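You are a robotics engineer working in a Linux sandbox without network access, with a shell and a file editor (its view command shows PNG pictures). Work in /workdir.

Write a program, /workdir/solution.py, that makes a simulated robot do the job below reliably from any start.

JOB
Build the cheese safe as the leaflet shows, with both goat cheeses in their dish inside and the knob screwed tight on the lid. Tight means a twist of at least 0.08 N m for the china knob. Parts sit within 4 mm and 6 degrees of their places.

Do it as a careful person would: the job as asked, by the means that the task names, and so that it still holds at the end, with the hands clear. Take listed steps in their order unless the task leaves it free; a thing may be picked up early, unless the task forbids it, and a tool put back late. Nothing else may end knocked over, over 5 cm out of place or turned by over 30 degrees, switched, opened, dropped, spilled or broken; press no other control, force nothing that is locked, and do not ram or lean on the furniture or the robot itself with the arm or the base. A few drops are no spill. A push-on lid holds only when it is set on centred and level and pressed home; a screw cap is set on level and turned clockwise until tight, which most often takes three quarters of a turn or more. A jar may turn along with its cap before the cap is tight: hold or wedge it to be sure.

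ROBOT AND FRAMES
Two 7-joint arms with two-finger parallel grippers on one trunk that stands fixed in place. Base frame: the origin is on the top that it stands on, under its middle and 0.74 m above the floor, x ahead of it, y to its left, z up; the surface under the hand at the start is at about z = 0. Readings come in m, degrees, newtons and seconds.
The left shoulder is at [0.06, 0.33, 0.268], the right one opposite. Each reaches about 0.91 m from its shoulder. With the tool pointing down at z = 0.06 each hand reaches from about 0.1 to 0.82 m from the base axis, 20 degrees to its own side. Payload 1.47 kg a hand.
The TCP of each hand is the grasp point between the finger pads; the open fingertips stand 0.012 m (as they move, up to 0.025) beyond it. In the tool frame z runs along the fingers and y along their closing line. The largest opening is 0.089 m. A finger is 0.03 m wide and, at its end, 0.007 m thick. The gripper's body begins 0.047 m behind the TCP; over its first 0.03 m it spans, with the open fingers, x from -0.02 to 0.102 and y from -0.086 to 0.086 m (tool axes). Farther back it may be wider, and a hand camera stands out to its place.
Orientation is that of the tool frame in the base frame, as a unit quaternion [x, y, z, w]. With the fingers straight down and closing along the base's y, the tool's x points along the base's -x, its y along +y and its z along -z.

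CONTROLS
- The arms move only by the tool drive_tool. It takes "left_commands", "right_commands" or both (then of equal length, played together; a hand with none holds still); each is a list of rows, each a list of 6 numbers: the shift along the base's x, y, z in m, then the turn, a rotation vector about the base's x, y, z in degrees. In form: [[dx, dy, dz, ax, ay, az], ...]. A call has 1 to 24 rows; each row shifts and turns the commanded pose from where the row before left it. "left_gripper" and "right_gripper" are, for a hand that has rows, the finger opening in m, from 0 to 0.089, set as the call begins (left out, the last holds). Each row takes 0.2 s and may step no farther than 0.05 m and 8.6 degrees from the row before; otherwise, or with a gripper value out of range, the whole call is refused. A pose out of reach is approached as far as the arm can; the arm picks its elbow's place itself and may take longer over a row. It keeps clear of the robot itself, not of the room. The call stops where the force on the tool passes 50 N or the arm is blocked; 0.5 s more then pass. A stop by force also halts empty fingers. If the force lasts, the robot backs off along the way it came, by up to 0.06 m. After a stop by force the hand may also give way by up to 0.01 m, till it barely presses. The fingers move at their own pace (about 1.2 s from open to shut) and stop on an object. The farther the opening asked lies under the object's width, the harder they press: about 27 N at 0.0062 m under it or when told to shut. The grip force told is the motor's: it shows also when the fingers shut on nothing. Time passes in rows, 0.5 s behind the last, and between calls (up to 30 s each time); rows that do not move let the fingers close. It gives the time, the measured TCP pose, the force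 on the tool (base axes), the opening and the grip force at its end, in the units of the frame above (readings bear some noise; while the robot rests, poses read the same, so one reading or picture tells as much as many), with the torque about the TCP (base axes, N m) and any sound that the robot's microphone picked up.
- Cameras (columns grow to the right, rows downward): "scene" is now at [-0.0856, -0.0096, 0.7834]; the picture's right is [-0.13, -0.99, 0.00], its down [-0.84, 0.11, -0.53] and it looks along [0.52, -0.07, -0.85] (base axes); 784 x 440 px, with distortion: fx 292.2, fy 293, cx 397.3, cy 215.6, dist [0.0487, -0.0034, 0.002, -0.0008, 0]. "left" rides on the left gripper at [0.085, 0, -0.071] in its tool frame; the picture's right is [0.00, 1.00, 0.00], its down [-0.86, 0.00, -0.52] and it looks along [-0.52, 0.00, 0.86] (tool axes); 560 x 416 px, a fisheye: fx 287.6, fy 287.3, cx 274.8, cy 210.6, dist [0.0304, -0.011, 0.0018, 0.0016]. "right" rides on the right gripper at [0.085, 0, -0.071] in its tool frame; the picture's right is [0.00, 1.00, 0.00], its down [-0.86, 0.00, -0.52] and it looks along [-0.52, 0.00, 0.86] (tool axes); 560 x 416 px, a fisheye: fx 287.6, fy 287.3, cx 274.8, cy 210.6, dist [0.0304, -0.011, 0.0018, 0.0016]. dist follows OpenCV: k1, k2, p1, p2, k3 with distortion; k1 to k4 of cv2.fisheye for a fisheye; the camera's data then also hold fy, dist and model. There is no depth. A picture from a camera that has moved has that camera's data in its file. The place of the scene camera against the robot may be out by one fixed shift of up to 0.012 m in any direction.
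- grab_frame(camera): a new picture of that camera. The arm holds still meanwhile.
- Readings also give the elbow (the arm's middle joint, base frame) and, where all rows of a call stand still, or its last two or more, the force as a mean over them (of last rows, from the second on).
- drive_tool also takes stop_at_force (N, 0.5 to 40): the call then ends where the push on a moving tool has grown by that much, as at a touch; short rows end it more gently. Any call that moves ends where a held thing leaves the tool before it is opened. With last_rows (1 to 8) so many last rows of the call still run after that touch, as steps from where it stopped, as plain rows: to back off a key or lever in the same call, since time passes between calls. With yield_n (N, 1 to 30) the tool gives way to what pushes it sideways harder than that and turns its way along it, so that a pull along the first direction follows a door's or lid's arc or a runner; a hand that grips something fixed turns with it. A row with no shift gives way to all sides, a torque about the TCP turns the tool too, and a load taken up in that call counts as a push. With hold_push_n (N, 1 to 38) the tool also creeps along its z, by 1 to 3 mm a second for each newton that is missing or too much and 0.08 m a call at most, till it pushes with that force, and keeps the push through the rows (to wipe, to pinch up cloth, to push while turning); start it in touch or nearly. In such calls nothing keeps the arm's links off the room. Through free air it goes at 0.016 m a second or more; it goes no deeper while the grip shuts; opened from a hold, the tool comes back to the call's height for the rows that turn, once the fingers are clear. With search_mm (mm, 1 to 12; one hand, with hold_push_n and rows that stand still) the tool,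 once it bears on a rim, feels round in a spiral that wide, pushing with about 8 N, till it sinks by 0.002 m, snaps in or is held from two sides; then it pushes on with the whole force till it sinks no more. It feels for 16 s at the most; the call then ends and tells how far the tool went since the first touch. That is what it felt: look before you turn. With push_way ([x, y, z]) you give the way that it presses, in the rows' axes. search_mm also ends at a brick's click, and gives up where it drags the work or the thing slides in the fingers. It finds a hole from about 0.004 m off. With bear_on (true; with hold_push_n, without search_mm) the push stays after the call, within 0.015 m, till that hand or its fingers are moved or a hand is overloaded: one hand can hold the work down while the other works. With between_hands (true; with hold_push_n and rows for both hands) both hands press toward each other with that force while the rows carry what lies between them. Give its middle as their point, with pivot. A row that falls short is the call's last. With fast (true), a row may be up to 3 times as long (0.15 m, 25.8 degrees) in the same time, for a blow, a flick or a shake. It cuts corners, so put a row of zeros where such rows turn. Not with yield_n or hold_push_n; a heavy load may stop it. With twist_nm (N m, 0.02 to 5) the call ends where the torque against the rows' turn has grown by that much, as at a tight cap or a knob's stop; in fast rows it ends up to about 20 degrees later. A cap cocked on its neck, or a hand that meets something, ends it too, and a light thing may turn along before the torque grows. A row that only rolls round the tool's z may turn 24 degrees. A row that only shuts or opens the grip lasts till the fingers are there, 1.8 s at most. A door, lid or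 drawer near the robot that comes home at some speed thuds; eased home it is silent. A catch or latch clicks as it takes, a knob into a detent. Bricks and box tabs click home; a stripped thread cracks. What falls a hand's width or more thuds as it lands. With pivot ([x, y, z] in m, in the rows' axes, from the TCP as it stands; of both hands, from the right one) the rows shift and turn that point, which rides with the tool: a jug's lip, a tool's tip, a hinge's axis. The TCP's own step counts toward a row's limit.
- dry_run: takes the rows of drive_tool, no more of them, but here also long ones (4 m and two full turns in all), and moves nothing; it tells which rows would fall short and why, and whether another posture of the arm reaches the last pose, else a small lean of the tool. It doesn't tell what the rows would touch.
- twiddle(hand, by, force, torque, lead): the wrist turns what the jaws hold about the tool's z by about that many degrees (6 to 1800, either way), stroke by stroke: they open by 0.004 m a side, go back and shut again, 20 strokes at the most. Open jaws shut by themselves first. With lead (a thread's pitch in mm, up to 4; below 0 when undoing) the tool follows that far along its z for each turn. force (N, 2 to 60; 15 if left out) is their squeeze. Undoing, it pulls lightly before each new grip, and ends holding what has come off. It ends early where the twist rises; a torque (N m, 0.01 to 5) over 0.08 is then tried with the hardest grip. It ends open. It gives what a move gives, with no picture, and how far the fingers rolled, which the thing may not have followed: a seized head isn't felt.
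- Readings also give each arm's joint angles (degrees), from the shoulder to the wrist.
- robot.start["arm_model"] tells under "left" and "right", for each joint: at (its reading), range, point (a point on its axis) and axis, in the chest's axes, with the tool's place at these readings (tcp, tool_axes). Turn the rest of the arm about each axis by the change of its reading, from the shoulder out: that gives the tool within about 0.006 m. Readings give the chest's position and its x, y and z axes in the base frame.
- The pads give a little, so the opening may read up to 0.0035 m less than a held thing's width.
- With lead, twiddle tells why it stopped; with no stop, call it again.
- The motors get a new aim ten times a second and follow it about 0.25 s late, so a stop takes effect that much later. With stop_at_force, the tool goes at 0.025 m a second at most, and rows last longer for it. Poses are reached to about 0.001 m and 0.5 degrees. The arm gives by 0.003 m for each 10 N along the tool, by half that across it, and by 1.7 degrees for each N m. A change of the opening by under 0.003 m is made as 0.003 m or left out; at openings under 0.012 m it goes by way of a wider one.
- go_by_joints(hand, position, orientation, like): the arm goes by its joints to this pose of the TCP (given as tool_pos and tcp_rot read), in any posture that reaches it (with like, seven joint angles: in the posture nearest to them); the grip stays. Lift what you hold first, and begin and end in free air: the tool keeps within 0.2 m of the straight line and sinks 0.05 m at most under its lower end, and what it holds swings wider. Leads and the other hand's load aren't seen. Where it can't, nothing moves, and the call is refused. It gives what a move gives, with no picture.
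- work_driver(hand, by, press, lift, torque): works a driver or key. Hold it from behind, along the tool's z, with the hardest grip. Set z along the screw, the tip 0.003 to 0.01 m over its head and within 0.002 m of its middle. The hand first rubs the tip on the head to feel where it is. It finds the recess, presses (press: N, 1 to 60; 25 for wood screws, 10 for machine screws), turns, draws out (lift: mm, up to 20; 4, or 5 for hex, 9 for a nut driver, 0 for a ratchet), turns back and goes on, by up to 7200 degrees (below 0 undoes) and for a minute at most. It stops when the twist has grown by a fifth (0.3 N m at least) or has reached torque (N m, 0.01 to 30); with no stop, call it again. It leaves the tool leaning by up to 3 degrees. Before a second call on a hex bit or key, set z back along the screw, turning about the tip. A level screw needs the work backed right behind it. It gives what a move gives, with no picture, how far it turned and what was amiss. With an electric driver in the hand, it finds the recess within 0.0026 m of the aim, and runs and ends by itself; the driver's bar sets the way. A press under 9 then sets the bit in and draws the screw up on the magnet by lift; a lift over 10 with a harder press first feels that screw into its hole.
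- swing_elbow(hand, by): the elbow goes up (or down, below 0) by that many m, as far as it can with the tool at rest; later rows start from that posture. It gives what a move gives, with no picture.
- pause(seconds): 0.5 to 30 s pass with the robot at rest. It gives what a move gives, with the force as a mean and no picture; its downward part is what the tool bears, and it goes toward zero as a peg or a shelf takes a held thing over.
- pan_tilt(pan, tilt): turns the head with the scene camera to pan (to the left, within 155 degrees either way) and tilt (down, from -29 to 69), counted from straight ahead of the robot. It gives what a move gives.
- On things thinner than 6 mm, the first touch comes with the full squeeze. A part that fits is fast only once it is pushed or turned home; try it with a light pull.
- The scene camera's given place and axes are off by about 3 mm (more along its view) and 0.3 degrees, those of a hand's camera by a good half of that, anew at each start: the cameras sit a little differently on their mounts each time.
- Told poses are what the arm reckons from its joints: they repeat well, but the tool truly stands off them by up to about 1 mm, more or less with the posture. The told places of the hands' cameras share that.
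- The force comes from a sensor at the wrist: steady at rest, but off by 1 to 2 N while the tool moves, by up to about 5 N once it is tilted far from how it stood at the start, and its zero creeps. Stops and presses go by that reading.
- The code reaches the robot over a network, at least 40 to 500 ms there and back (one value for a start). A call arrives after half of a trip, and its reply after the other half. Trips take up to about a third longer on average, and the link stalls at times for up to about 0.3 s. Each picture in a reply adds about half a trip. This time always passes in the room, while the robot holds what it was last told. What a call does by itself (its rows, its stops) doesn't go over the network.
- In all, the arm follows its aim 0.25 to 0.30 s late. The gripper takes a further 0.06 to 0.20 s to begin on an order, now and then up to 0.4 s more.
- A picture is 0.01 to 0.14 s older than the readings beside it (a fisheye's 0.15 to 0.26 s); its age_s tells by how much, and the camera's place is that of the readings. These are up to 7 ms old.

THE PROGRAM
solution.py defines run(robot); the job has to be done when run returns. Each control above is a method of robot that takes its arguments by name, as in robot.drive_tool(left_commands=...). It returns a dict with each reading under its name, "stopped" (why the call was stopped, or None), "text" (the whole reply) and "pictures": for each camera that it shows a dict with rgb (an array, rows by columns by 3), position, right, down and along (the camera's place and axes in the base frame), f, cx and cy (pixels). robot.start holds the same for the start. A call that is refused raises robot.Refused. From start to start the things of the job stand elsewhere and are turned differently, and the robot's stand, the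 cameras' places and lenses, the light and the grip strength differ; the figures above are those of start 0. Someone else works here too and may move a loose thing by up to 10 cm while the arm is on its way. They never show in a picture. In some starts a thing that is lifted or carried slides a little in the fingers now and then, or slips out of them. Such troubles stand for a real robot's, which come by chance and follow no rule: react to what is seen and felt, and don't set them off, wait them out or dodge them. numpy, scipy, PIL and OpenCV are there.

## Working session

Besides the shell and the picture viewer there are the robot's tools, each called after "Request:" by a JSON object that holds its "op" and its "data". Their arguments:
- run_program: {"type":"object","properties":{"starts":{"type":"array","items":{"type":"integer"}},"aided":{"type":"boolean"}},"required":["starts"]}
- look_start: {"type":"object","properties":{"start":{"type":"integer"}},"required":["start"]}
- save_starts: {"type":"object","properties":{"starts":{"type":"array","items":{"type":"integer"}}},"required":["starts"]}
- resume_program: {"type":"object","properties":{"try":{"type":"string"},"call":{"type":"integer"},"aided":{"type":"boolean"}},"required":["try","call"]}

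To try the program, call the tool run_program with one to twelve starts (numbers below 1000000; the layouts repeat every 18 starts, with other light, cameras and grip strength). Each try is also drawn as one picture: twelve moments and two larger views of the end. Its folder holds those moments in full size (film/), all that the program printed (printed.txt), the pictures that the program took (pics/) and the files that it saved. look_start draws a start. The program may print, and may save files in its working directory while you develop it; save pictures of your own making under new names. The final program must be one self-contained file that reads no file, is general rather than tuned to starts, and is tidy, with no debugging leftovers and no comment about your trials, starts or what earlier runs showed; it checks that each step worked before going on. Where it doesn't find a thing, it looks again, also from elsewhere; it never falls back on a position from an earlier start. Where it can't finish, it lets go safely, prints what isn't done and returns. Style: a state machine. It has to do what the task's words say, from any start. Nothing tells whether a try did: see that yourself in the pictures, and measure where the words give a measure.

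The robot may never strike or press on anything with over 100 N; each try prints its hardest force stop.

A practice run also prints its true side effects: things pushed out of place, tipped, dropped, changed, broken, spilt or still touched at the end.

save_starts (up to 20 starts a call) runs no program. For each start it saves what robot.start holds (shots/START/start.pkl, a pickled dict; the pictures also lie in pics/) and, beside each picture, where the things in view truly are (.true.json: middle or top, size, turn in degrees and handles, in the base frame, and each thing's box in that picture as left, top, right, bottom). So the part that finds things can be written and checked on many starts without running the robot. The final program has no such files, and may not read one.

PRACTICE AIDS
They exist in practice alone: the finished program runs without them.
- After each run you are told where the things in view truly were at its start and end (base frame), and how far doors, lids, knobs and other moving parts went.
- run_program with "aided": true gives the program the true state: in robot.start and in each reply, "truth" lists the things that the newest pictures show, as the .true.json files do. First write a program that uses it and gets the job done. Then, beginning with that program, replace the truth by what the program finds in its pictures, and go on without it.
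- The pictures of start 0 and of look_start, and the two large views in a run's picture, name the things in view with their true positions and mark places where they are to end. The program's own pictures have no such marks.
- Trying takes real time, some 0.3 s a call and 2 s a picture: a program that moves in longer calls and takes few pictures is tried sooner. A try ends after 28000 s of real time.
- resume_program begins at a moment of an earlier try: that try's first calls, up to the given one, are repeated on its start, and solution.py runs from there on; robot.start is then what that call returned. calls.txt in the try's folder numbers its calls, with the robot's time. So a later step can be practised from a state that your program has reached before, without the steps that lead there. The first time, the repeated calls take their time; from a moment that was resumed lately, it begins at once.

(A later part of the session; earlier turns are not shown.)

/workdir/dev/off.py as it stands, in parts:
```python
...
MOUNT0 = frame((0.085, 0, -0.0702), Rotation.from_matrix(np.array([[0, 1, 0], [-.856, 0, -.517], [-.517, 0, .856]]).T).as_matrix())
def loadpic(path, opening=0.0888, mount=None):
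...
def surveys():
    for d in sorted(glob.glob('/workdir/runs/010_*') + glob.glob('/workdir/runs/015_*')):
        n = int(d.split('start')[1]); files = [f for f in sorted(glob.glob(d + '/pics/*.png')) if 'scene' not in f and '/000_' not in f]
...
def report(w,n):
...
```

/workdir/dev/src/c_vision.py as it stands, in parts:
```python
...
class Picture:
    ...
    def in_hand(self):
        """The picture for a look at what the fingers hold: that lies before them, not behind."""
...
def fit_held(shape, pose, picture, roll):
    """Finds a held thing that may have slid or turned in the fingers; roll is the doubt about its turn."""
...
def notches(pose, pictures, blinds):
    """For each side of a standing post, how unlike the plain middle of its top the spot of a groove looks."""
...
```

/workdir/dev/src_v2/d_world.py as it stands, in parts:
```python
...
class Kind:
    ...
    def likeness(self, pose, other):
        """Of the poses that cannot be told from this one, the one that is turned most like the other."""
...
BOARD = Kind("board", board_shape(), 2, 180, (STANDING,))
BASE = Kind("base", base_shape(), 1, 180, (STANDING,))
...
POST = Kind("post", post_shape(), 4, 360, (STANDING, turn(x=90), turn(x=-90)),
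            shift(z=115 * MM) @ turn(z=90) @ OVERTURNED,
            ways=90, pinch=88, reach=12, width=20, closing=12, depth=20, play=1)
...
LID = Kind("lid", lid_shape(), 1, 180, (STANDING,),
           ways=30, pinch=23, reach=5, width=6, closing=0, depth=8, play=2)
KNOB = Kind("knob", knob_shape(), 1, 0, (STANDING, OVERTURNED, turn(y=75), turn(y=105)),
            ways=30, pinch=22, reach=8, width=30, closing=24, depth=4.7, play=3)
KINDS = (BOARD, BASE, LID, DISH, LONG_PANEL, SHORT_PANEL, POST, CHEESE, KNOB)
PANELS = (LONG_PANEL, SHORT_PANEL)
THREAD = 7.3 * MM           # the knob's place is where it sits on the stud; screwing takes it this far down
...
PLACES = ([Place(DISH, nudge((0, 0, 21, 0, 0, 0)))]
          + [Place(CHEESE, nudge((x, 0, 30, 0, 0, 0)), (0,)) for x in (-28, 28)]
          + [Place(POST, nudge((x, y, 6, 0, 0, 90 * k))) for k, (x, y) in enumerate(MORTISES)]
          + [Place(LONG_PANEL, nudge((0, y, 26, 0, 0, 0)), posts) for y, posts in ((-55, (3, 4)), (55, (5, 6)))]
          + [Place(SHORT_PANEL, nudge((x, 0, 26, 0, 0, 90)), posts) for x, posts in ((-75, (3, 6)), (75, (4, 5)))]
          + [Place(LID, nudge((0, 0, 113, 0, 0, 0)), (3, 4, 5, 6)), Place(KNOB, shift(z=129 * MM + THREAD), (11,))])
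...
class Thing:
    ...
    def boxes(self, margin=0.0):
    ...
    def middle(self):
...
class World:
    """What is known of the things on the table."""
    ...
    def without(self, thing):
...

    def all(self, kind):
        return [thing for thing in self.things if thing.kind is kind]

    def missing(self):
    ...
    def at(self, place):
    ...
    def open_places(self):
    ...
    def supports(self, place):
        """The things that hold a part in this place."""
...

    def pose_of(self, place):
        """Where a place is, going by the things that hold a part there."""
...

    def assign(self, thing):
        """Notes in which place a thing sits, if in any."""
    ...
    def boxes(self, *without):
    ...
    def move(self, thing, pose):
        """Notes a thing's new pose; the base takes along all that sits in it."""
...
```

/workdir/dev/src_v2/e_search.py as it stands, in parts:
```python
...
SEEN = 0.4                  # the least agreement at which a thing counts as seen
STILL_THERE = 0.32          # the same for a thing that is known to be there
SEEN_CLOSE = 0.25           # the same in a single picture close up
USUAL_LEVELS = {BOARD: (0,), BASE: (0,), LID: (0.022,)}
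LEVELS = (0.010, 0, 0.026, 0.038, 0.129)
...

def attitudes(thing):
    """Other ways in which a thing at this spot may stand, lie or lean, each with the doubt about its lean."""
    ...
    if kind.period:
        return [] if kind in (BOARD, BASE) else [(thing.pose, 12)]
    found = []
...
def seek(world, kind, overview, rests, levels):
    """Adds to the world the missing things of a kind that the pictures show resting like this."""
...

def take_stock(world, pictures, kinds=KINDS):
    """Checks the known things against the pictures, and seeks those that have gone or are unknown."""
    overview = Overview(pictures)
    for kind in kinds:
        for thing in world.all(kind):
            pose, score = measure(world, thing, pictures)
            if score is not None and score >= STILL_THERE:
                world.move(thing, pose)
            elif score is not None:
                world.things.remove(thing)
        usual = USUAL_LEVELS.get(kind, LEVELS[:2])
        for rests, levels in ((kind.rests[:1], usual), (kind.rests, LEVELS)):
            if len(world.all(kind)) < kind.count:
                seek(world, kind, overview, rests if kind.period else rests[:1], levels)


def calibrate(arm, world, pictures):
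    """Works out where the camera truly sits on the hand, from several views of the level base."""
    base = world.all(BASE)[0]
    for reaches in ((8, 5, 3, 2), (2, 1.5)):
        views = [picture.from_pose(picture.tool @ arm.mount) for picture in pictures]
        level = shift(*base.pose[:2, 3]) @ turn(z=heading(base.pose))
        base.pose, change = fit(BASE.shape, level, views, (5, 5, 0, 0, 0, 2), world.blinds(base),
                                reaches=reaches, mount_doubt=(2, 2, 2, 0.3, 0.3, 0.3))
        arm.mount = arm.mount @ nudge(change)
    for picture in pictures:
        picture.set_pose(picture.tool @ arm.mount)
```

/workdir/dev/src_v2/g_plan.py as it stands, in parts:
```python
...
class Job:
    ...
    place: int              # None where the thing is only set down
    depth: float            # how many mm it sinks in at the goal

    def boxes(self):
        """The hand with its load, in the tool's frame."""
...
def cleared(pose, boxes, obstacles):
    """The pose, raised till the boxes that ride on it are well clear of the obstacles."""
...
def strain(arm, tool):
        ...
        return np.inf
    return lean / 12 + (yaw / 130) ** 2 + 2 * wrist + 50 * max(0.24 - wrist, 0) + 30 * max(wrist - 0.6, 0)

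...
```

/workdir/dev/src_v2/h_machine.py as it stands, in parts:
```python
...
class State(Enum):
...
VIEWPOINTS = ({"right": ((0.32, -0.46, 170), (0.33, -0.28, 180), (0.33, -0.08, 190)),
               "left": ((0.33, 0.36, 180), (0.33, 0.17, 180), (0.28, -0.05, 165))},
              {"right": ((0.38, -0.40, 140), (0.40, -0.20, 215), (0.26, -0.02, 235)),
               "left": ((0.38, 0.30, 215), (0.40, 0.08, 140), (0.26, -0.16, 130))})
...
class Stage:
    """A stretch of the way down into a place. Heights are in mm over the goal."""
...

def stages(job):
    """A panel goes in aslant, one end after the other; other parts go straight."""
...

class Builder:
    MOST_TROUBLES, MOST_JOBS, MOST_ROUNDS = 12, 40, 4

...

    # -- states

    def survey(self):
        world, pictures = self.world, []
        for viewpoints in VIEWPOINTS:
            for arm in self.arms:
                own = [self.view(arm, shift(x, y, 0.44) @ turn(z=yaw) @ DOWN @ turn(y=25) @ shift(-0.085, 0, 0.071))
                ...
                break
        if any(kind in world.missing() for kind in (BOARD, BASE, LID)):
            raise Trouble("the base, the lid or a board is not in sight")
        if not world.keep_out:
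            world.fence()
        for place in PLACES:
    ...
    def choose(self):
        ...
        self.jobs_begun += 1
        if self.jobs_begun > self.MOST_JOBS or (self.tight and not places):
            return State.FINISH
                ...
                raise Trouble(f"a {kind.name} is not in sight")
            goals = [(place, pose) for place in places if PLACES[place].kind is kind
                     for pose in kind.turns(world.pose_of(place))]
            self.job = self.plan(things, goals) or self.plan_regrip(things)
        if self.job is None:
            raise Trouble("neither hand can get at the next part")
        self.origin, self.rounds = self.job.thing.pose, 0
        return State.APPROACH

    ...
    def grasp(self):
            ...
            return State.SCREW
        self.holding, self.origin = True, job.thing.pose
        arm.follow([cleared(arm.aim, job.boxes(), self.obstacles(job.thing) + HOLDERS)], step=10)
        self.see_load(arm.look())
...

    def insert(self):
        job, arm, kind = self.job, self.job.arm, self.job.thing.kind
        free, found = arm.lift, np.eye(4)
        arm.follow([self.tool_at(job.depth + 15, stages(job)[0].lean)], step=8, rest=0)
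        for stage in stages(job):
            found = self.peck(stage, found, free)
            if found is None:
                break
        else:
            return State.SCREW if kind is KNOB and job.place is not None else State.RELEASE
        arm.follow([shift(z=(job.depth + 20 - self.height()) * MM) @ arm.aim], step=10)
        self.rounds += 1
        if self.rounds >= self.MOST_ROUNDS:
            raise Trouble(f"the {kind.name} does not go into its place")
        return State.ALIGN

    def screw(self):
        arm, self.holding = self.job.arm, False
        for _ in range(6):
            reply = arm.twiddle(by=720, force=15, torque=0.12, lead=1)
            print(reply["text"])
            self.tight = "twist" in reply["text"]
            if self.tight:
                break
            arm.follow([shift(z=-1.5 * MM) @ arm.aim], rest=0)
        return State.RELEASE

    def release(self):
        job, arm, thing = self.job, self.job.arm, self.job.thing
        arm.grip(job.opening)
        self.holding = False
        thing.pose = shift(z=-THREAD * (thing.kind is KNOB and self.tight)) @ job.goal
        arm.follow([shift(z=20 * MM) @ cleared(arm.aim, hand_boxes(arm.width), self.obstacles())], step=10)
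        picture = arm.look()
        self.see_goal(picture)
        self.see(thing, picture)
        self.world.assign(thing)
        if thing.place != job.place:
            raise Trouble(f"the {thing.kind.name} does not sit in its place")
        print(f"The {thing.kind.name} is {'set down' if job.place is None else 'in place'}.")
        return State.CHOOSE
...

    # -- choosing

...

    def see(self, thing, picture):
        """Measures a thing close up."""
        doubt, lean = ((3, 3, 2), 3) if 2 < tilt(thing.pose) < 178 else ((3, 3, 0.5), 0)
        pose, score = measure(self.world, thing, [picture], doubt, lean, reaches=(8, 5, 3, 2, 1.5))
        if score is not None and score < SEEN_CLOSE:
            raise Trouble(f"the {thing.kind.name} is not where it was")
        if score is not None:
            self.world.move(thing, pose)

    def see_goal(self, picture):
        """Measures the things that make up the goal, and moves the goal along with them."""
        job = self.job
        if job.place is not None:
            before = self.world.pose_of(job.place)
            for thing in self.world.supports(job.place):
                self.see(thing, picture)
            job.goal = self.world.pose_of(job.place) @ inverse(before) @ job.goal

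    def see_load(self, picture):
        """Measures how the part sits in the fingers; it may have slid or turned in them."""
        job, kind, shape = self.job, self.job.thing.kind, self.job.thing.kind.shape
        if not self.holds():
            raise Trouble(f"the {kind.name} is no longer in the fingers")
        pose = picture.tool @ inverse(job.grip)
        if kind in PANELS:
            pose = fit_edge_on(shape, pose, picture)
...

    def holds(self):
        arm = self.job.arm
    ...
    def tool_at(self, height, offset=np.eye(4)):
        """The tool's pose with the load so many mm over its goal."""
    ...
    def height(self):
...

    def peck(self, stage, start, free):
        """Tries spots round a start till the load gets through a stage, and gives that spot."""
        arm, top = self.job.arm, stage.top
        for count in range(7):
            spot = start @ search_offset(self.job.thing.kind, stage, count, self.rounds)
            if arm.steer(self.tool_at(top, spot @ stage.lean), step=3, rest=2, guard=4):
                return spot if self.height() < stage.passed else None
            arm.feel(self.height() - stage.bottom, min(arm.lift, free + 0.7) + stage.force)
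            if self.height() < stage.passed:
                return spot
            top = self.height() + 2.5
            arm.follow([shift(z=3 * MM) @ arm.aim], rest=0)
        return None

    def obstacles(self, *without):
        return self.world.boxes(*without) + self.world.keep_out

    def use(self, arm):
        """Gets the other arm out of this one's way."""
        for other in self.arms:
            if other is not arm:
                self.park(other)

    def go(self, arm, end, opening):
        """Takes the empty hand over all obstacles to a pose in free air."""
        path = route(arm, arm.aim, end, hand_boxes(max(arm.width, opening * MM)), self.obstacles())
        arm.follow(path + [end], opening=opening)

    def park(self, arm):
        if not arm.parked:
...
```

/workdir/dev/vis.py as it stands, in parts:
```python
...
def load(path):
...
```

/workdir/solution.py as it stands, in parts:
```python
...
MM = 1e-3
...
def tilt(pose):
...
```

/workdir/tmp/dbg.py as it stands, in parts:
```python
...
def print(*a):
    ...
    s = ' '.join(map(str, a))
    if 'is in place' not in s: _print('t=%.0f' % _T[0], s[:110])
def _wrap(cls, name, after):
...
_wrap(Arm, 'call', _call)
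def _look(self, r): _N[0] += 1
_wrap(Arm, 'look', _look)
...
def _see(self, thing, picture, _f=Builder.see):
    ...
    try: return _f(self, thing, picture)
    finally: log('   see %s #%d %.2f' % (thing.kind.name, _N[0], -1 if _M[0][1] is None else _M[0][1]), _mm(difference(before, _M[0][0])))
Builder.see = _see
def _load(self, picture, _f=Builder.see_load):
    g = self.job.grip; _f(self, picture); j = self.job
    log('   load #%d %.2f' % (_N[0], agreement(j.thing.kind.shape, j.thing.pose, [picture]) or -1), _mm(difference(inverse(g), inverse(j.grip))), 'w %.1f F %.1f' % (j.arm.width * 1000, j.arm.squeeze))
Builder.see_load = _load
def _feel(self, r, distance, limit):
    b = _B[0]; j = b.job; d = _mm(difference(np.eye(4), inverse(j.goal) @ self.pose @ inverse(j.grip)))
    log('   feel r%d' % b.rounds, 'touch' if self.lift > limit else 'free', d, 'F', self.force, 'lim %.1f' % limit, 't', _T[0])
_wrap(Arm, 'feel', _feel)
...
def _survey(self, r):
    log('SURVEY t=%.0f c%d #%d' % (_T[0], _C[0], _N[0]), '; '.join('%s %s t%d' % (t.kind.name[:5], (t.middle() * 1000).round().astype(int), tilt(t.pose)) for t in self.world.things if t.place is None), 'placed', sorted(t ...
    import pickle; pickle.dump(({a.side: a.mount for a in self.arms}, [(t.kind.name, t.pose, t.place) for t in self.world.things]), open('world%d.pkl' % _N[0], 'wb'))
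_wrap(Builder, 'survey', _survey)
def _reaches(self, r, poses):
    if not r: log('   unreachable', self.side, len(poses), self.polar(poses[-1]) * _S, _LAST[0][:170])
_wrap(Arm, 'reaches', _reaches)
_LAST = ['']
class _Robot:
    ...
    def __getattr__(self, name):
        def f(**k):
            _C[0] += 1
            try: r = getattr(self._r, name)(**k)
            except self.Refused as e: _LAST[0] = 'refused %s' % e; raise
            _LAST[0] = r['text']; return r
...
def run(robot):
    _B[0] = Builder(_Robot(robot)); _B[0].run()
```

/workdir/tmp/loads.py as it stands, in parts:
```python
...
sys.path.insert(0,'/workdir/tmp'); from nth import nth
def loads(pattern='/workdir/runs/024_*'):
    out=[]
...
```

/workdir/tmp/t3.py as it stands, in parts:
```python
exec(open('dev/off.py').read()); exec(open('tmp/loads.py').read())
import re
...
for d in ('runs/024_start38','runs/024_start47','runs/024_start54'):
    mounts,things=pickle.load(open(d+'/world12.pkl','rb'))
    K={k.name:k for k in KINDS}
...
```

View /workdir/runs/024_start54/film.png

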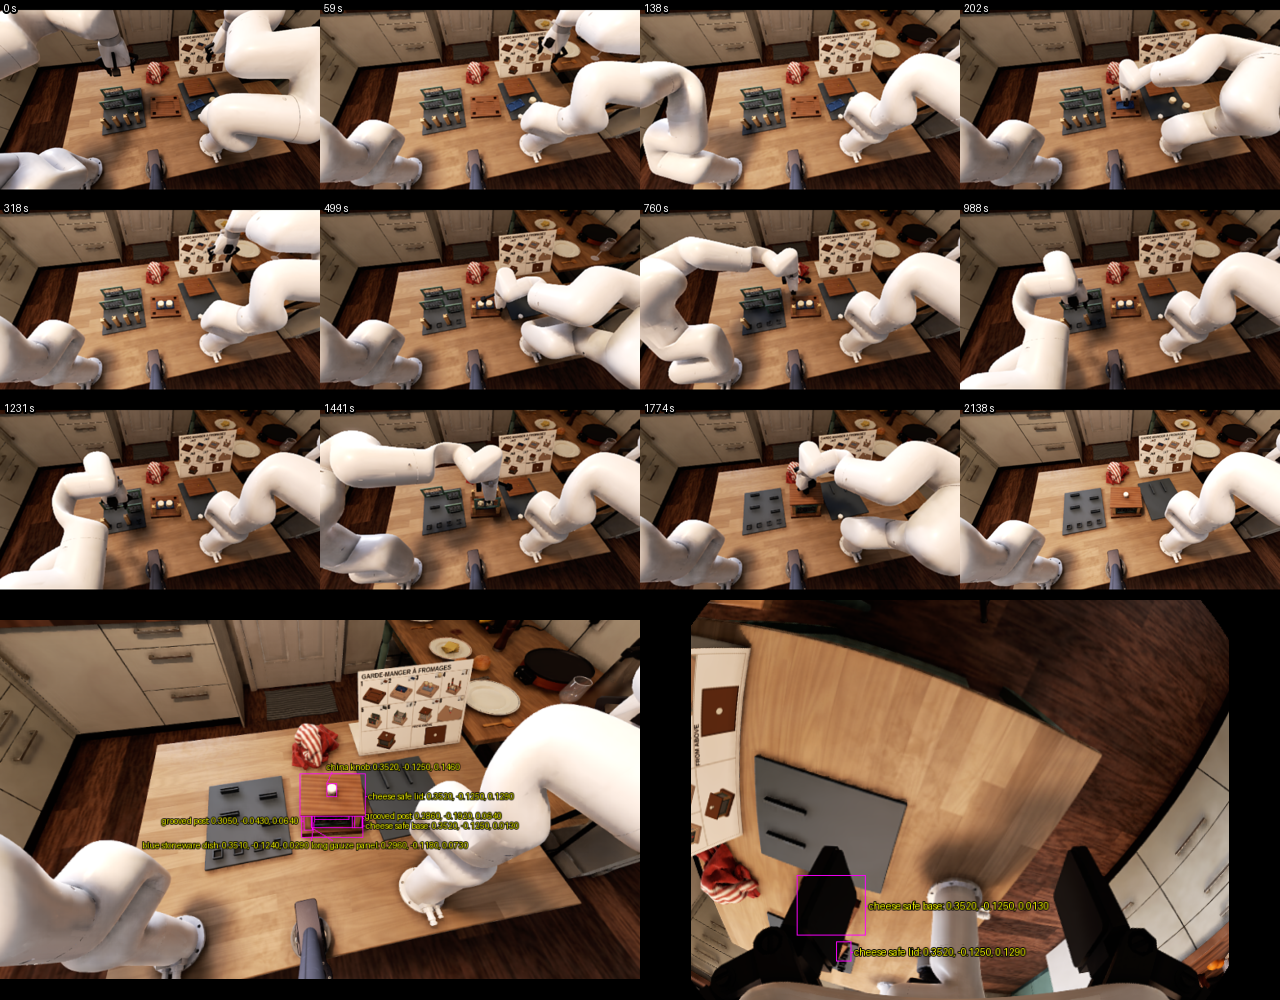

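```bash
cd /workdir && cat > tmp/ed.py <<'EOF'
exec(open('tmp/sub.py').read())
# ---- world
f='d_world.py'
between(f,"    def pose_of(self, place):","    def assign(",'''    def pose_of(self, place, height=0):
        """Where a place is, going by the things that hold a part there; posts count so many mm over its foot."""
        things, pose = self.supports(place), PLACES[place].pose
        if things[0].kind is BASE:
            return things[0].pose @ pose
        if len(things) == 1:
            return things[0].pose @ inverse(PLACES[things[0].place].pose) @ pose
        seen, meant = self.posts_at(place, height)
        angle = np.angle(np.vdot(meant - meant.mean(), seen))
        origin = seen.mean() - meant.mean() * np.exp(1j * angle)
        return shift(origin.real, origin.imag) @ turn(z=np.degrees(angle)) @ pose

    def posts_at(self, place, height):
        """Where the posts round a place are and where the leaflet has them, as complex numbers; they may lean."""
        posts = self.supports(place)
        level = (PLACES[place].pose[2, 3] + height * MM - PLACES[posts[0].place].pose[2, 3]) * UP
        return (np.array([complex(*apply(post.pose, level)[:2]) for post in posts]),
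                np.array([complex(*PLACES[post.place].pose[:2, 3]) for post in posts]))

''')
sub(f,'''    def all(self, kind):''','''    def forget(self, thing):
        self.things = self.without(thing).things

    def all(self, kind):''')
# ---- search
f='e_search.py'
between(f,"USUAL_LEVELS","def attitudes",'''ON_TABLE = (BOARD, BASE)
LEVELS = (0.010, 0, 0.026, 0.038, 0.129)        # heights at which a thing may stand, the usual two first


def measure(world, thing, pictures, doubt=(4, 4, 1.5), lean=0, reaches=(5, 3, 2, 1.5)):
    """Fits a thing to the pictures; lean is the doubt about its lean. Gives its pose and agreement."""
    kind, blinds = thing.kind, world.blinds(thing)
    doubt = (*doubt[:2], 0 if kind in ON_TABLE else doubt[2], lean, lean, 3 if kind.period else lean)
    pose = fit(kind.shape, thing.pose, pictures, doubt, blinds, frame(thing.middle()), reaches)[0]
    if kind is POST and tilt(pose) < 10:
        sides = notches(pose, pictures, blinds)
        pairs = sides + np.roll(sides, -1) + (0.3, 0, 0, 0)
        pose = pose @ turn(z=90 * pairs.argmax())
    return pose, agreement(kind.shape, pose, pictures, blinds)


def confirmed(world, thing, pose, pictures, least):
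    """Whether the pictures show a thing at a pose, its ends as well as its sides; None if it is hidden."""
    scores = [agreement(thing.kind.shape, pose, pictures, world.blinds(thing), way) for way in (None, *pose[:3, :3].T)]
    return None if scores[0] is None else scores[0] >= least and min(scores) >= 0.4 * least


''')
sub(f,"return [] if kind in (BOARD, BASE) else","return [] if kind in ON_TABLE else")
between(f,"def take_stock","def calibrate",'''def take_stock(world, pictures, kinds=KINDS):
    """Checks the known things against the pictures, and seeks those that have gone or are unknown."""
    overview = Overview(pictures)
    for kind in kinds:
        known = world.all(kind)
        for thing in known:
            pose = measure(world, thing, pictures, (4, 4, 0.5), wobble(thing))[0]
            there = confirmed(world, thing, pose, pictures, STILL_THERE)
            if there:
                world.move(thing, pose)
            elif there is not None:
                world.forget(thing)
        usual = (0,) if kind in ON_TABLE else (0.022,) if kind is LID else LEVELS[:2]
        for rests, levels in ((kind.rests[:1], usual), (kind.rests, LEVELS))[:1 if kind in ON_TABLE else 2]:
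            if len(world.all(kind)) < kind.count:
                seek(world, kind, overview, rests if kind.period else rests[:1], levels)
        if kind is BASE and known and world.all(BASE):
            base = world.all(BASE)[0]
            base.pose, pose = known[0].pose, BASE.likeness(base.pose, known[0].pose)
            world.move(base, pose)


def wobble(thing):
    """The doubt about a known thing's lean, in degrees: posts are loose in their mortises."""
    return 3 if 3.5 < tilt(thing.pose) < 176.5 else 1.5 * (thing.kind is POST and thing.place is not None)


''')
sub(f,'''        level = shift(*base.pose[:2, 3]) @ turn(z=heading(base.pose))
        base.pose, change = fit(BASE.shape, level, views,''','''        base.pose, change = fit(BASE.shape, base.pose, views,''')
sub(f,'''    for picture in pictures:
        picture.set_pose(picture.tool @ arm.mount)
''','''    for picture in pictures:
        picture.set_pose(picture.tool @ arm.mount)
    if not near(arm.mount, arm.told_mount, 9, 1) or not confirmed(world, base, base.pose, pictures, SEEN):
        arm.mount = arm.told_mount
        world.forget(base)
        raise Trouble(f"the {arm.side} camera's views of the base do not agree")
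''')
# ---- planning
f='g_plan.py'
sub(f,'''    return lean / 12 + (yaw / 130) ** 2 + 2 * wrist + 50 * max(0.24 - wrist, 0) + 30 * max(wrist - 0.6, 0)''',
'''    other = np.linalg.norm(tool[:2, 3] - 0.15 * tool[:2, 2] - arm.shoulder * (1, -1))
    cramp = 50 * max(0.24 - wrist, 0) + 30 * max(wrist - 0.6, 0) + 60 * max(0.23 - other, 0)
    return lean / 12 + (yaw / 130) ** 2 + 2 * wrist + cramp''')
sub(f,'''    depth: float            # how many mm it sinks in at the goal
''','''    depth: float            # how many mm it sinks in at the goal
    going_back: bool = False
''')
# ---- machine
f='h_machine.py'
between(f,"def stages(job):","class Builder",'''def stages(world, job):
    """A panel goes in aslant, one end after the other; other parts go straight."""
    kind, depth = job.thing.kind, job.depth
    if depth < 15:
        return [Stage(depth + 3, -6, 2.5 if depth else np.inf, 1.5)]
    seat = Stage(3, -6, 6, 4)
    if depth < 50:
        return [Stage(depth + 3, depth - 7, depth - 5, 3 if kind is POST else 1.1), seat]
    end = kind.shape.hull[:, 0].max() / MM
    mouth = inverse(job.goal) @ kind.likeness(world.pose_of(job.place, depth), job.goal)
    seen, meant = world.posts_at(job.place, depth)
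    spread = (abs(seen[1] - seen[0]) - abs(meant[1] - meant[0])) / MM - 2.5 * (job.rounds % 2)
    first, second = (mouth @ shift(x * MM) @ turn(y=np.degrees(5 / end))
                     for x in (min(spread / 2 - 1.7, 0), max(1.5 - spread / 2, 0)))
    return [Stage(depth + 8, depth, depth + 1.2, 1.1, first),
            Stage(depth - 1, depth - 10, depth - 8.8, 1.1, second, end), seat]


def search_offsets(job, stage):
    """Where to try, beside the aim: a spiral, or for a panel to and fro across its grooves."""
    kind = job.thing.kind
    if kind not in PANELS:
        spacing = (0.55 + 0.2 * job.rounds) * kind.play * MM
        return [turn(z=angle) @ shift(spacing * np.sqrt(count)) @ turn(z=-angle)
                for count, angle in enumerate(137.5 * np.arange(9) + 60 * job.rounds)]
    across = (-1) ** job.rounds * (0.7 + 0.15 * job.rounds) * np.array([0, 1, -1, 2, -2, 3, -3])
    if stage.hinge is None:
        return [shift(y=y * MM) for y in across]
    hinge = shift(stage.hinge * MM)
    return [hinge @ turn(z=np.degrees(y / 2 / stage.hinge)) @ inverse(hinge) for y in across]


''')
sub('g_plan.py','''    going_back: bool = False
''','''    rounds: int = 0         # how often it has failed to go in
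    origin: np.ndarray = None       # where the thing was taken from, as long as it may be put back there
''')
between(f,"    MOST_TROUBLES, MOST_JOBS","    # -- states",'''    MOST_TROUBLES, MOST_JOBS, MOST_ROUNDS = 15, 45, 4

    def __init__(self, robot):
        self.arms = [Arm(robot, side) for side in ("right", "left")]
        self.world, self.job = World(), None
        self.holding = self.tight = False
        self.troubles = self.jobs_begun = 0

    def run(self):
        state = State.SURVEY
        while state is not None:
            try:
                state = getattr(self, state.name.lower())()
            except Trouble as trouble:
                print(f"{state.name}: {trouble}")
                self.troubles += 1
                state = State.RECOVER if self.troubles < self.MOST_TROUBLES + 5 else State.FINISH

''')
sub(f,'''        world, pictures = self.world, []
        for viewpoints in VIEWPOINTS:
''','''        world, pictures, self.job = self.world, [], None
        for viewpoints in VIEWPOINTS[::1 if self.troubles % 3 < 2 else -1]:
''')
sub(f,'''        if any(kind in world.missing() for kind in (BOARD, BASE, LID)):
            raise Trouble("the base, the lid or a board is not in sight")
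        if not world.keep_out:
''','''        needed = (BASE,) if world.keep_out else (BOARD, BASE, LID)
        for kind in set(needed) & set(world.missing()):
            raise Trouble(f"the {kind.name} is not in sight")
        if not world.keep_out:
''')
sub(f,"        if self.jobs_begun > self.MOST_JOBS or (self.tight and not places):","        if self.jobs_begun > self.MOST_JOBS or self.troubles > self.MOST_TROUBLES or (self.tight and not places):")
sub(f,'''            goals = [(place, pose) for place in places if PLACES[place].kind is kind
                     for pose in kind.turns(world.pose_of(place))]
''','''            places = [place for place in places if PLACES[place].kind is kind]
            misfits = [thing for thing, place in product(things, places)
                       if gap(thing.boxes(), Thing(kind, world.pose_of(place)).boxes()) < 0]
            things = misfits[:1] or things
            goals = [(place, pose) for place in places for pose in kind.turns(world.pose_of(place))]
''')
sub(f,'''        self.origin, self.rounds = self.job.thing.pose, 0
''','')
sub(f,"        self.holding, self.origin = True, job.thing.pose\n","        self.holding, job.origin = True, job.thing.pose\n")
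between(f,"    def insert(self):","    # -- choosing",'''    def insert(self):
        job, arm, kind = self.job, self.job.arm, self.job.thing.kind
        free, found, way = arm.lift, np.eye(4), stages(self.world, job)
        arm.follow([self.tool_at(job.depth + 15, way[0].lean)], step=8, rest=0)
        for stage in way:
            found = self.peck(stage, found, free)
            if found is None:
                break
        else:
            return State.SCREW if kind is KNOB and job.place is not None else State.RELEASE
        arm.follow([shift(z=(job.depth + 20 - self.height()) * MM) @ arm.aim], step=10)
        job.rounds += 1
        if job.rounds >= self.MOST_ROUNDS:
            raise Trouble(f"the {kind.name} does not go into its place")
        return State.ALIGN

    def screw(self):
        arm, self.holding = self.job.arm, False
        for turns in range(2, 14, 2):
            self.tight = "twist" in (arm.twiddle(by=720, force=15, torque=0.12, lead=1)["stopped"] or "")
            if self.tight:
                break
            arm.steer(self.tool_at(-min(turns, THREAD / MM)))
        return State.RELEASE

    def release(self):
        job, arm, thing = self.job, self.job.arm, self.job.thing
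        arm.grip(job.opening)
        self.holding, thing.pose, thing.place = False, job.goal, job.place
        self.withdraw(arm)
        picture = arm.look()
        self.see_goal(picture)
        if thing.kind is KNOB and job.place is not None:
            self.see_knob_home(picture)
        else:
            self.see(thing, picture)
            self.world.assign(thing)
        if thing.place != job.place:
            raise Trouble(f"the {thing.kind.name} does not sit in its place")
        print(f"The {thing.kind.name} is {'set down' if job.place is None else 'in place'}.")
        return State.CHOOSE

    def recover(self):
        job = self.job
        if self.holding and self.holds() and job.origin is not None:
            upright = tilt(job.origin) < 1 and job.origin[2, 3] > 5 * MM
            job.depth = upright * (11 if job.thing.kind is POST else 20 if job.thing.kind in PANELS else 0)
            job.goal, job.origin, job.place, job.rounds = job.origin, None, None, 0
            return State.CARRY
        if self.holding:
            self.let_go()
        if job and not job.arm.parked:
            job.arm.grip(max(job.opening, job.arm.width / MM))
            self.withdraw(job.arm)
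        return State.SURVEY if self.troubles <= self.MOST_TROUBLES else State.FINISH

    def finish(self):
        for arm in self.arms:
            try:
                if self.holding and arm is self.job.arm:
                    self.let_go()
                self.park(arm)
            except Trouble as trouble:
                print(f"FINISH: {trouble}")
        undone = [PLACES[place].kind.name + " not in place" for place in self.world.open_places()]
        undone += [] if self.tight else ["knob not screwed tight"]
        print("Not done: " + ", ".join(undone) if undone else "The cheese safe is built.")

''')
between(f,"    def see(self, thing","    def see_goal",'''    def see(self, thing, picture):
        """Measures a thing close up; one that is not there has to be sought anew."""
        doubt = (3, 3, 2 if wobble(thing) > 2 else 0.3)
        pose = measure(self.world, thing, [picture], doubt, wobble(thing), (8, 5, 3, 2, 1.5))[0]
        there = confirmed(self.world, thing, pose, [picture], SEEN_CLOSE)
        if there:
            self.world.move(thing, pose)
        elif there is not None:
            if thing.place is None:
                self.world.forget(thing)
            raise Trouble(f"the {thing.kind.name} is not where it was")

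    def see_knob_home(self, picture):
        """Checks that the knob has gone down its thread; a twist alone could be a knob that is askew."""
        knob = self.job.thing
        top, knob.pose = self.job.goal, shift(z=-THREAD / 2) @ self.job.goal
        knob.pose = measure(self.world, knob, [picture], (0.2, 0.2, 4), reaches=(8, 5, 3, 2, 1.5))[0]
        self.tight &= top[2, 3] - knob.pose[2, 3] > THREAD / 2
        if not self.tight:
            raise Trouble("the knob is not screwed home")

''')
between(f,"        pose = picture.tool @ inverse(job.grip)\n","    def holds",'''        known = picture.tool @ inverse(job.grip)
        if kind in PANELS:
            pose = fit_edge_on(shape, known, picture)
            if near(pose, known, 2.5, 1.2):
                pose = moved(known, difference(known, pose) / 2)
            pose = fit(shape, pose, [picture], (0, 0.5, 0, 0.2, 0, 0.2), about=picture.tool, reaches=(4, 2.5, 1.5))[0]
        else:
            pose = fit_held(shape, known, picture, 3 if kind is LID else 0.2)
        job.thing.pose, job.grip = pose, inverse(pose) @ picture.tool

''')
between(f,"    def peck(","    def obstacles",'''    def peck(self, stage, start, free):
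        """Tries spots round a start till the load gets through a stage, and gives that spot."""
        arm, top = self.job.arm, stage.top
        for offset in search_offsets(self.job, stage):
            spot = start @ offset
            if arm.steer(self.tool_at(top, spot @ stage.lean), step=3, rest=2, guard=max(4, 2 * stage.force)):
                return spot if self.height() < stage.passed else None
            arm.feel(self.height() - stage.bottom, min(arm.lift, free + 0.7) + stage.force)
            if self.height() < stage.passed:
                return spot
            top = self.height() + 2.5
            arm.follow([shift(z=3 * MM) @ arm.aim], rest=0)
        return None

    def let_go(self):
        """Lowers what the hand still holds till it rests on something; where it then lies has to be seen."""
        job, self.holding = self.job, False
        self.world.forget(job.thing)
        if self.holds():
            job.arm.follow([shift(z=-0.2) @ job.arm.aim], step=3, guard=4)
            job.arm.grip(job.opening)

    def withdraw(self, arm):
        """Lifts the empty hand clear; where it cannot go straight up, it goes aslant."""
        rise = cleared(arm.aim, hand_boxes(arm.width), self.obstacles())[2, 3] - arm.aim[2, 3] + 20 * MM
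        ways = [shift(x * rise, y * rise, rise) @ arm.aim for x, y in ((0, 0), (0.4, 0), (0.2, 0.4), (0.2, -0.4))]
        arm.follow([next((way for way in ways if arm.reaches([way])), ways[0])], step=10)

''')
EOF
python3 tmp/ed.py && cat > tmp/ed2.py <<'EOF'
s=open('tmp/dbg.py').read()
s=s.replace("""    finally: log('   see %s #%d %.2f' % (thing.kind.name, _N[0], -1 if _M[0][1] is None else _M[0][1]), _mm(difference(before, _M[0][0])))""",
"""    finally:
        p = _M[0][0]; ways = [agreement(thing.kind.shape, p, [picture], self.world.blinds(thing), w) or 0 for w in p[:3, :3].T]
        log('   see %s #%d %.2f (%.2f)' % (thing.kind.name, _N[0], -1 if _M[0][1] is None else _M[0][1], min(ways)), _mm(difference(before, p)), 'tilt %.1f' % tilt(p))""")
s=s.replace("agreement(j.thing.kind.shape, j.thing.pose, [picture]) or -1","agreement(j.thing.kind.shape, j.thing.pose, [picture.in_hand()], picture.pads, UP) or -1")
s=s.replace("'   feel r%d' % b.rounds","'   feel r%d' % j.rounds").replace("d, 'F', self.force,","d, 'tool', self.pose[:3, :2].T @ j.goal[:3, :3] @ d[:3], 'F', self.force,")
s=s.replace("def _look(self, r): _N[0] += 1","""import pickle
_STATES = {}
def _look(self, r):
    _N[0] += 1; b = _B[0]
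    if b: _STATES[_N[0]] = (self.side, self.mount, self.width, [(t.kind.name, t.pose, t.place) for t in b.world.things], b.job and (b.job.thing.kind.name, b.job.thing.pose, b.job.grip, b.job.goal))""")
s=s.replace("            _C[0] += 1\n","            _C[0] += 1\n            if _T[0] > 3600: raise SystemExit\n")
s=s.replace("    _B[0] = Builder(_Robot(robot)); _B[0].run()","""    _B[0] = Builder(_Robot(robot))
    try: _B[0].run()
    except SystemExit: print('TIME CAP')
    finally: pickle.dump(_STATES, open('states.pkl', 'wb'))""")
s=s.replace("def _reaches(","""def _home(self, picture, _f=Builder.see_knob_home):
    try: _f(self, picture)
    finally:
        w = self.world; log('   knob sunk %.1f' % ((self.job.goal[2, 3] - self.job.thing.pose[2, 3]) * 1000), 'lid vs base', _mm(difference(LID.likeness(w.all(BASE)[0].pose @ PLACES[11].pose, w.at(11).pose), w.at(11).pose)))
Builder.see_knob_home = _home
def _stages(world, job, _f=stages):
    r = _f(world, job)
    if len(r) == 3: log('   stages', _mm(difference(np.eye(4), r[0].lean)), _mm(difference(np.eye(4), r[1].lean)))
    return r
stages = _stages
def _reaches(""")
s=s.replace("if not r: log('   unreachable', self.side, len(poses), self.polar(poses[-1]) * _S, _LAST[0][:170])","if not r: log('   unreachable', self.side, len(poses), self.polar(poses[-1]) * _S, _LAST[0][22:120])")
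s=s.replace("if 'is in place' not in s: _print('t=%.0f' % _T[0], s[:110])","if 'is in place' not in s: _print('t=%.0f' % _T[0], s[:90])")
open('tmp/dbg.py','w').write(s)
EOF
python3 tmp/ed2.py; dev/build.sh tmp/dbg.py; python3 -m pyflakes solution.py 2>/dev/null | head; python3 -c "import solution"; cat > tmp/t4.py <<'EOF'
exec(open('dev/off.py').read())
part=int(sys.argv[1]); ds=sorted(glob.glob('runs/010_*')+glob.glob('runs/015_*')+glob.glob('runs/024_*'))
for d in ds[part::2]:
    n=int(d.split('start')[1]); t=time.time()
    if '/024' in d:
        sys.path.insert(0,'tmp'); from nth import nth
        mounts=pickle.load(open(d+'/world12.pkl','rb'))[0]
        if n==39: mounts['right']=MOUNT0
        pics=[loadpic(nth(d,k),mount=mounts['right' if k<7 else 'left']) for k in (1,2,3,7,8,9)]
    else: pics=[loadpic(f) for f in dict(surveys())[n]][:6]
    w0=World(); take_stock(w0,pics[:3],(BASE,)); w=World(); take_stock(w,pics); first=report(w,n)
    poses=[t_.pose for t_ in w.things]; ids=list(w.things); take_stock(w,pics)
    print(n,'base' if w0.things else 'NOBASE',first.replace(' 0',''),'| kept',sum(t_ in w.things for t_ in ids),len(ids),'%.0fs'%(time.time()-t),flush=True)
EOF
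(python3 tmp/t4.py 0 > tmp/o0.txt 2>&1 & python3 tmp/t4.py 1 > tmp/o1.txt 2>&1; wait); cat tmp/o0.txt tmp/o1.txt | cut -c1-230
```

```text
1597 solution.py
19 base board: base: lid:(e4) dish: long : short:(e3) post: chees:(e3)(e2)(t20/18) knob:(e3) | kept 16 16 21s
21 base board: base: lid:(e2) dish: long : short: post:(t1/0) chees:(e4)(e3) knob: | kept 16 16 20s
23 base board: base: lid: dish:(e5) long :(e3)(e2) short:(e158) post:(e3)(e2) chees:(e2)(t26/26) knob:(e4) | kept 16 16 21s
25 base board: base: lid: dish:(t1/0) long :(e2)(e2) short: MISSING post:(e2)(e2)(y3)(e3) chees: knob: | kept 14 14 48s
27 base board: base: lid: dish: long :(e2)(e3) short:(e2) post: chees: knob: | kept 16 16 22s
29 NOBASE board: base: MISSING lid:(e3) dish:(e5) long :(e5)(e5) short:(e5)(e5) post:(e4)(e4)(e4)(e4) chees:(e3)(e3) knob:(e3) | kept 15 15 24s
31 base board: base: MISSING lid:(e3) dish:(e2) long :(e4)(e4) short:(e3) post:(e4)(t1/0)(e3)(e4)(e3) chees:(e2)(t21/20)(e2) knob:(e2) | kept 15 15 25s
33 base board: MISSING base: lid:(e4) dish:(e3) long :(e3) short: post:(e3)(y6) chees:(e3)(t72/0)(e3)(t87/0) knob:(e3) | kept 15 15 25s
35 base board: base:(e3) lid:(e5) dish:(e4) long :(e3)(e4) short:(e3)(e4) post:(e3)(e3)(e3)(e3) chees:(e3)(t3/0)(e3) knob:(e3) | kept 16 16 22s
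38 base board: base: lid: dish: long :(e3) short: post: chees: knob: | kept 16 16 22s
47 base board: base: lid: dish: long : short:(e3)(t2/0) post: chees: knob: | kept 16 16 21s
20 base board: MISSING base: lid:(e3) dish:(e3) long : short: post: chees:(t87/0)(e4)(t87/0) knob:(e3) | kept 15 15 28s
22 base board: MISSING base:(e3) lid:(e3) dish:(e3) long :(e3)(e3) short:(e3)(t3/0)(e2)(y3) post:(e3)(e3)(e3)(y-3)(e4)(y18) chees:(e4)(t26/0)(e2)(t90/0) knob:(e2) | kept 15 15 24s
24 base board: base:(e4) lid:(e5) dish:(e4) long :(e2) short:(e446)(t89/0) post:(y6)(e4) chees:(e4)(e4) knob:(e4) | kept 16 16 26s
26 base board: base: lid: dish: long : short: post: chees:(t22/26) knob: | kept 16 16 22s
28 base board: base:(e2) lid:(e3) dish:(e2) long : short:(e543)(y-89)(t90/0) post: chees:(e2) knob:(t180/180) | kept 15 16 38s
30 NOBASE board: base:(e3) lid:(e28) dish:(e4) long :(e4)(e4) short:(e4)(e5) post:(e4)(e4)(e4)(e4)(y5)(t1/0) chees:(e5)(t0/102)(e4)(t15/30) knob:(e10)(t139/0) | kept 16 16 39s
32 base board: MISSING base: lid: dish: long :(e594)(t89/0) short: MISSING(e129) post: MISSING(e3)(e2)(y-3)(e16)(y99) chees:(t25/0)(e4)(t86/0) knob:(e4) | kept 13 13 78s
34 base board: MISSING base: MISSING lid:(e2) dish:(e7) long :(e2) short:(e2)(e2) post:(e3)(e3)(e2)(e5) chees:(e5)(t104/0)(e415) knob:(e8)(t63/0) | kept 13 13 25s
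36 base board: base: lid: dish: long : short: post: chees: knob: | kept 16 16 21s
39 base board: base: lid: dish: long : short: post:(e2)(e2) chees: knob:(e2) | kept 16 16 21s
54 base board: base: lid: dish: long : short: post: chees:(t2/0) knob: | kept 16 16 21s
```

```bash
cd /workdir && ls && wc -l dev/src/*.py
```

```text
__pycache__
dev
log.txt
pics
runs
shots
solution.py
start0
tmp
  131 dev/src/a_geom.py
  149 dev/src/b_shapes.py
  251 dev/src/c_vision.py
  181 dev/src/d_world.py
  121 dev/src/e_search.py
  126 dev/src/f_arm.py
  126 dev/src/g_plan.py
  421 dev/src/h_machine.py
 1506 total
```

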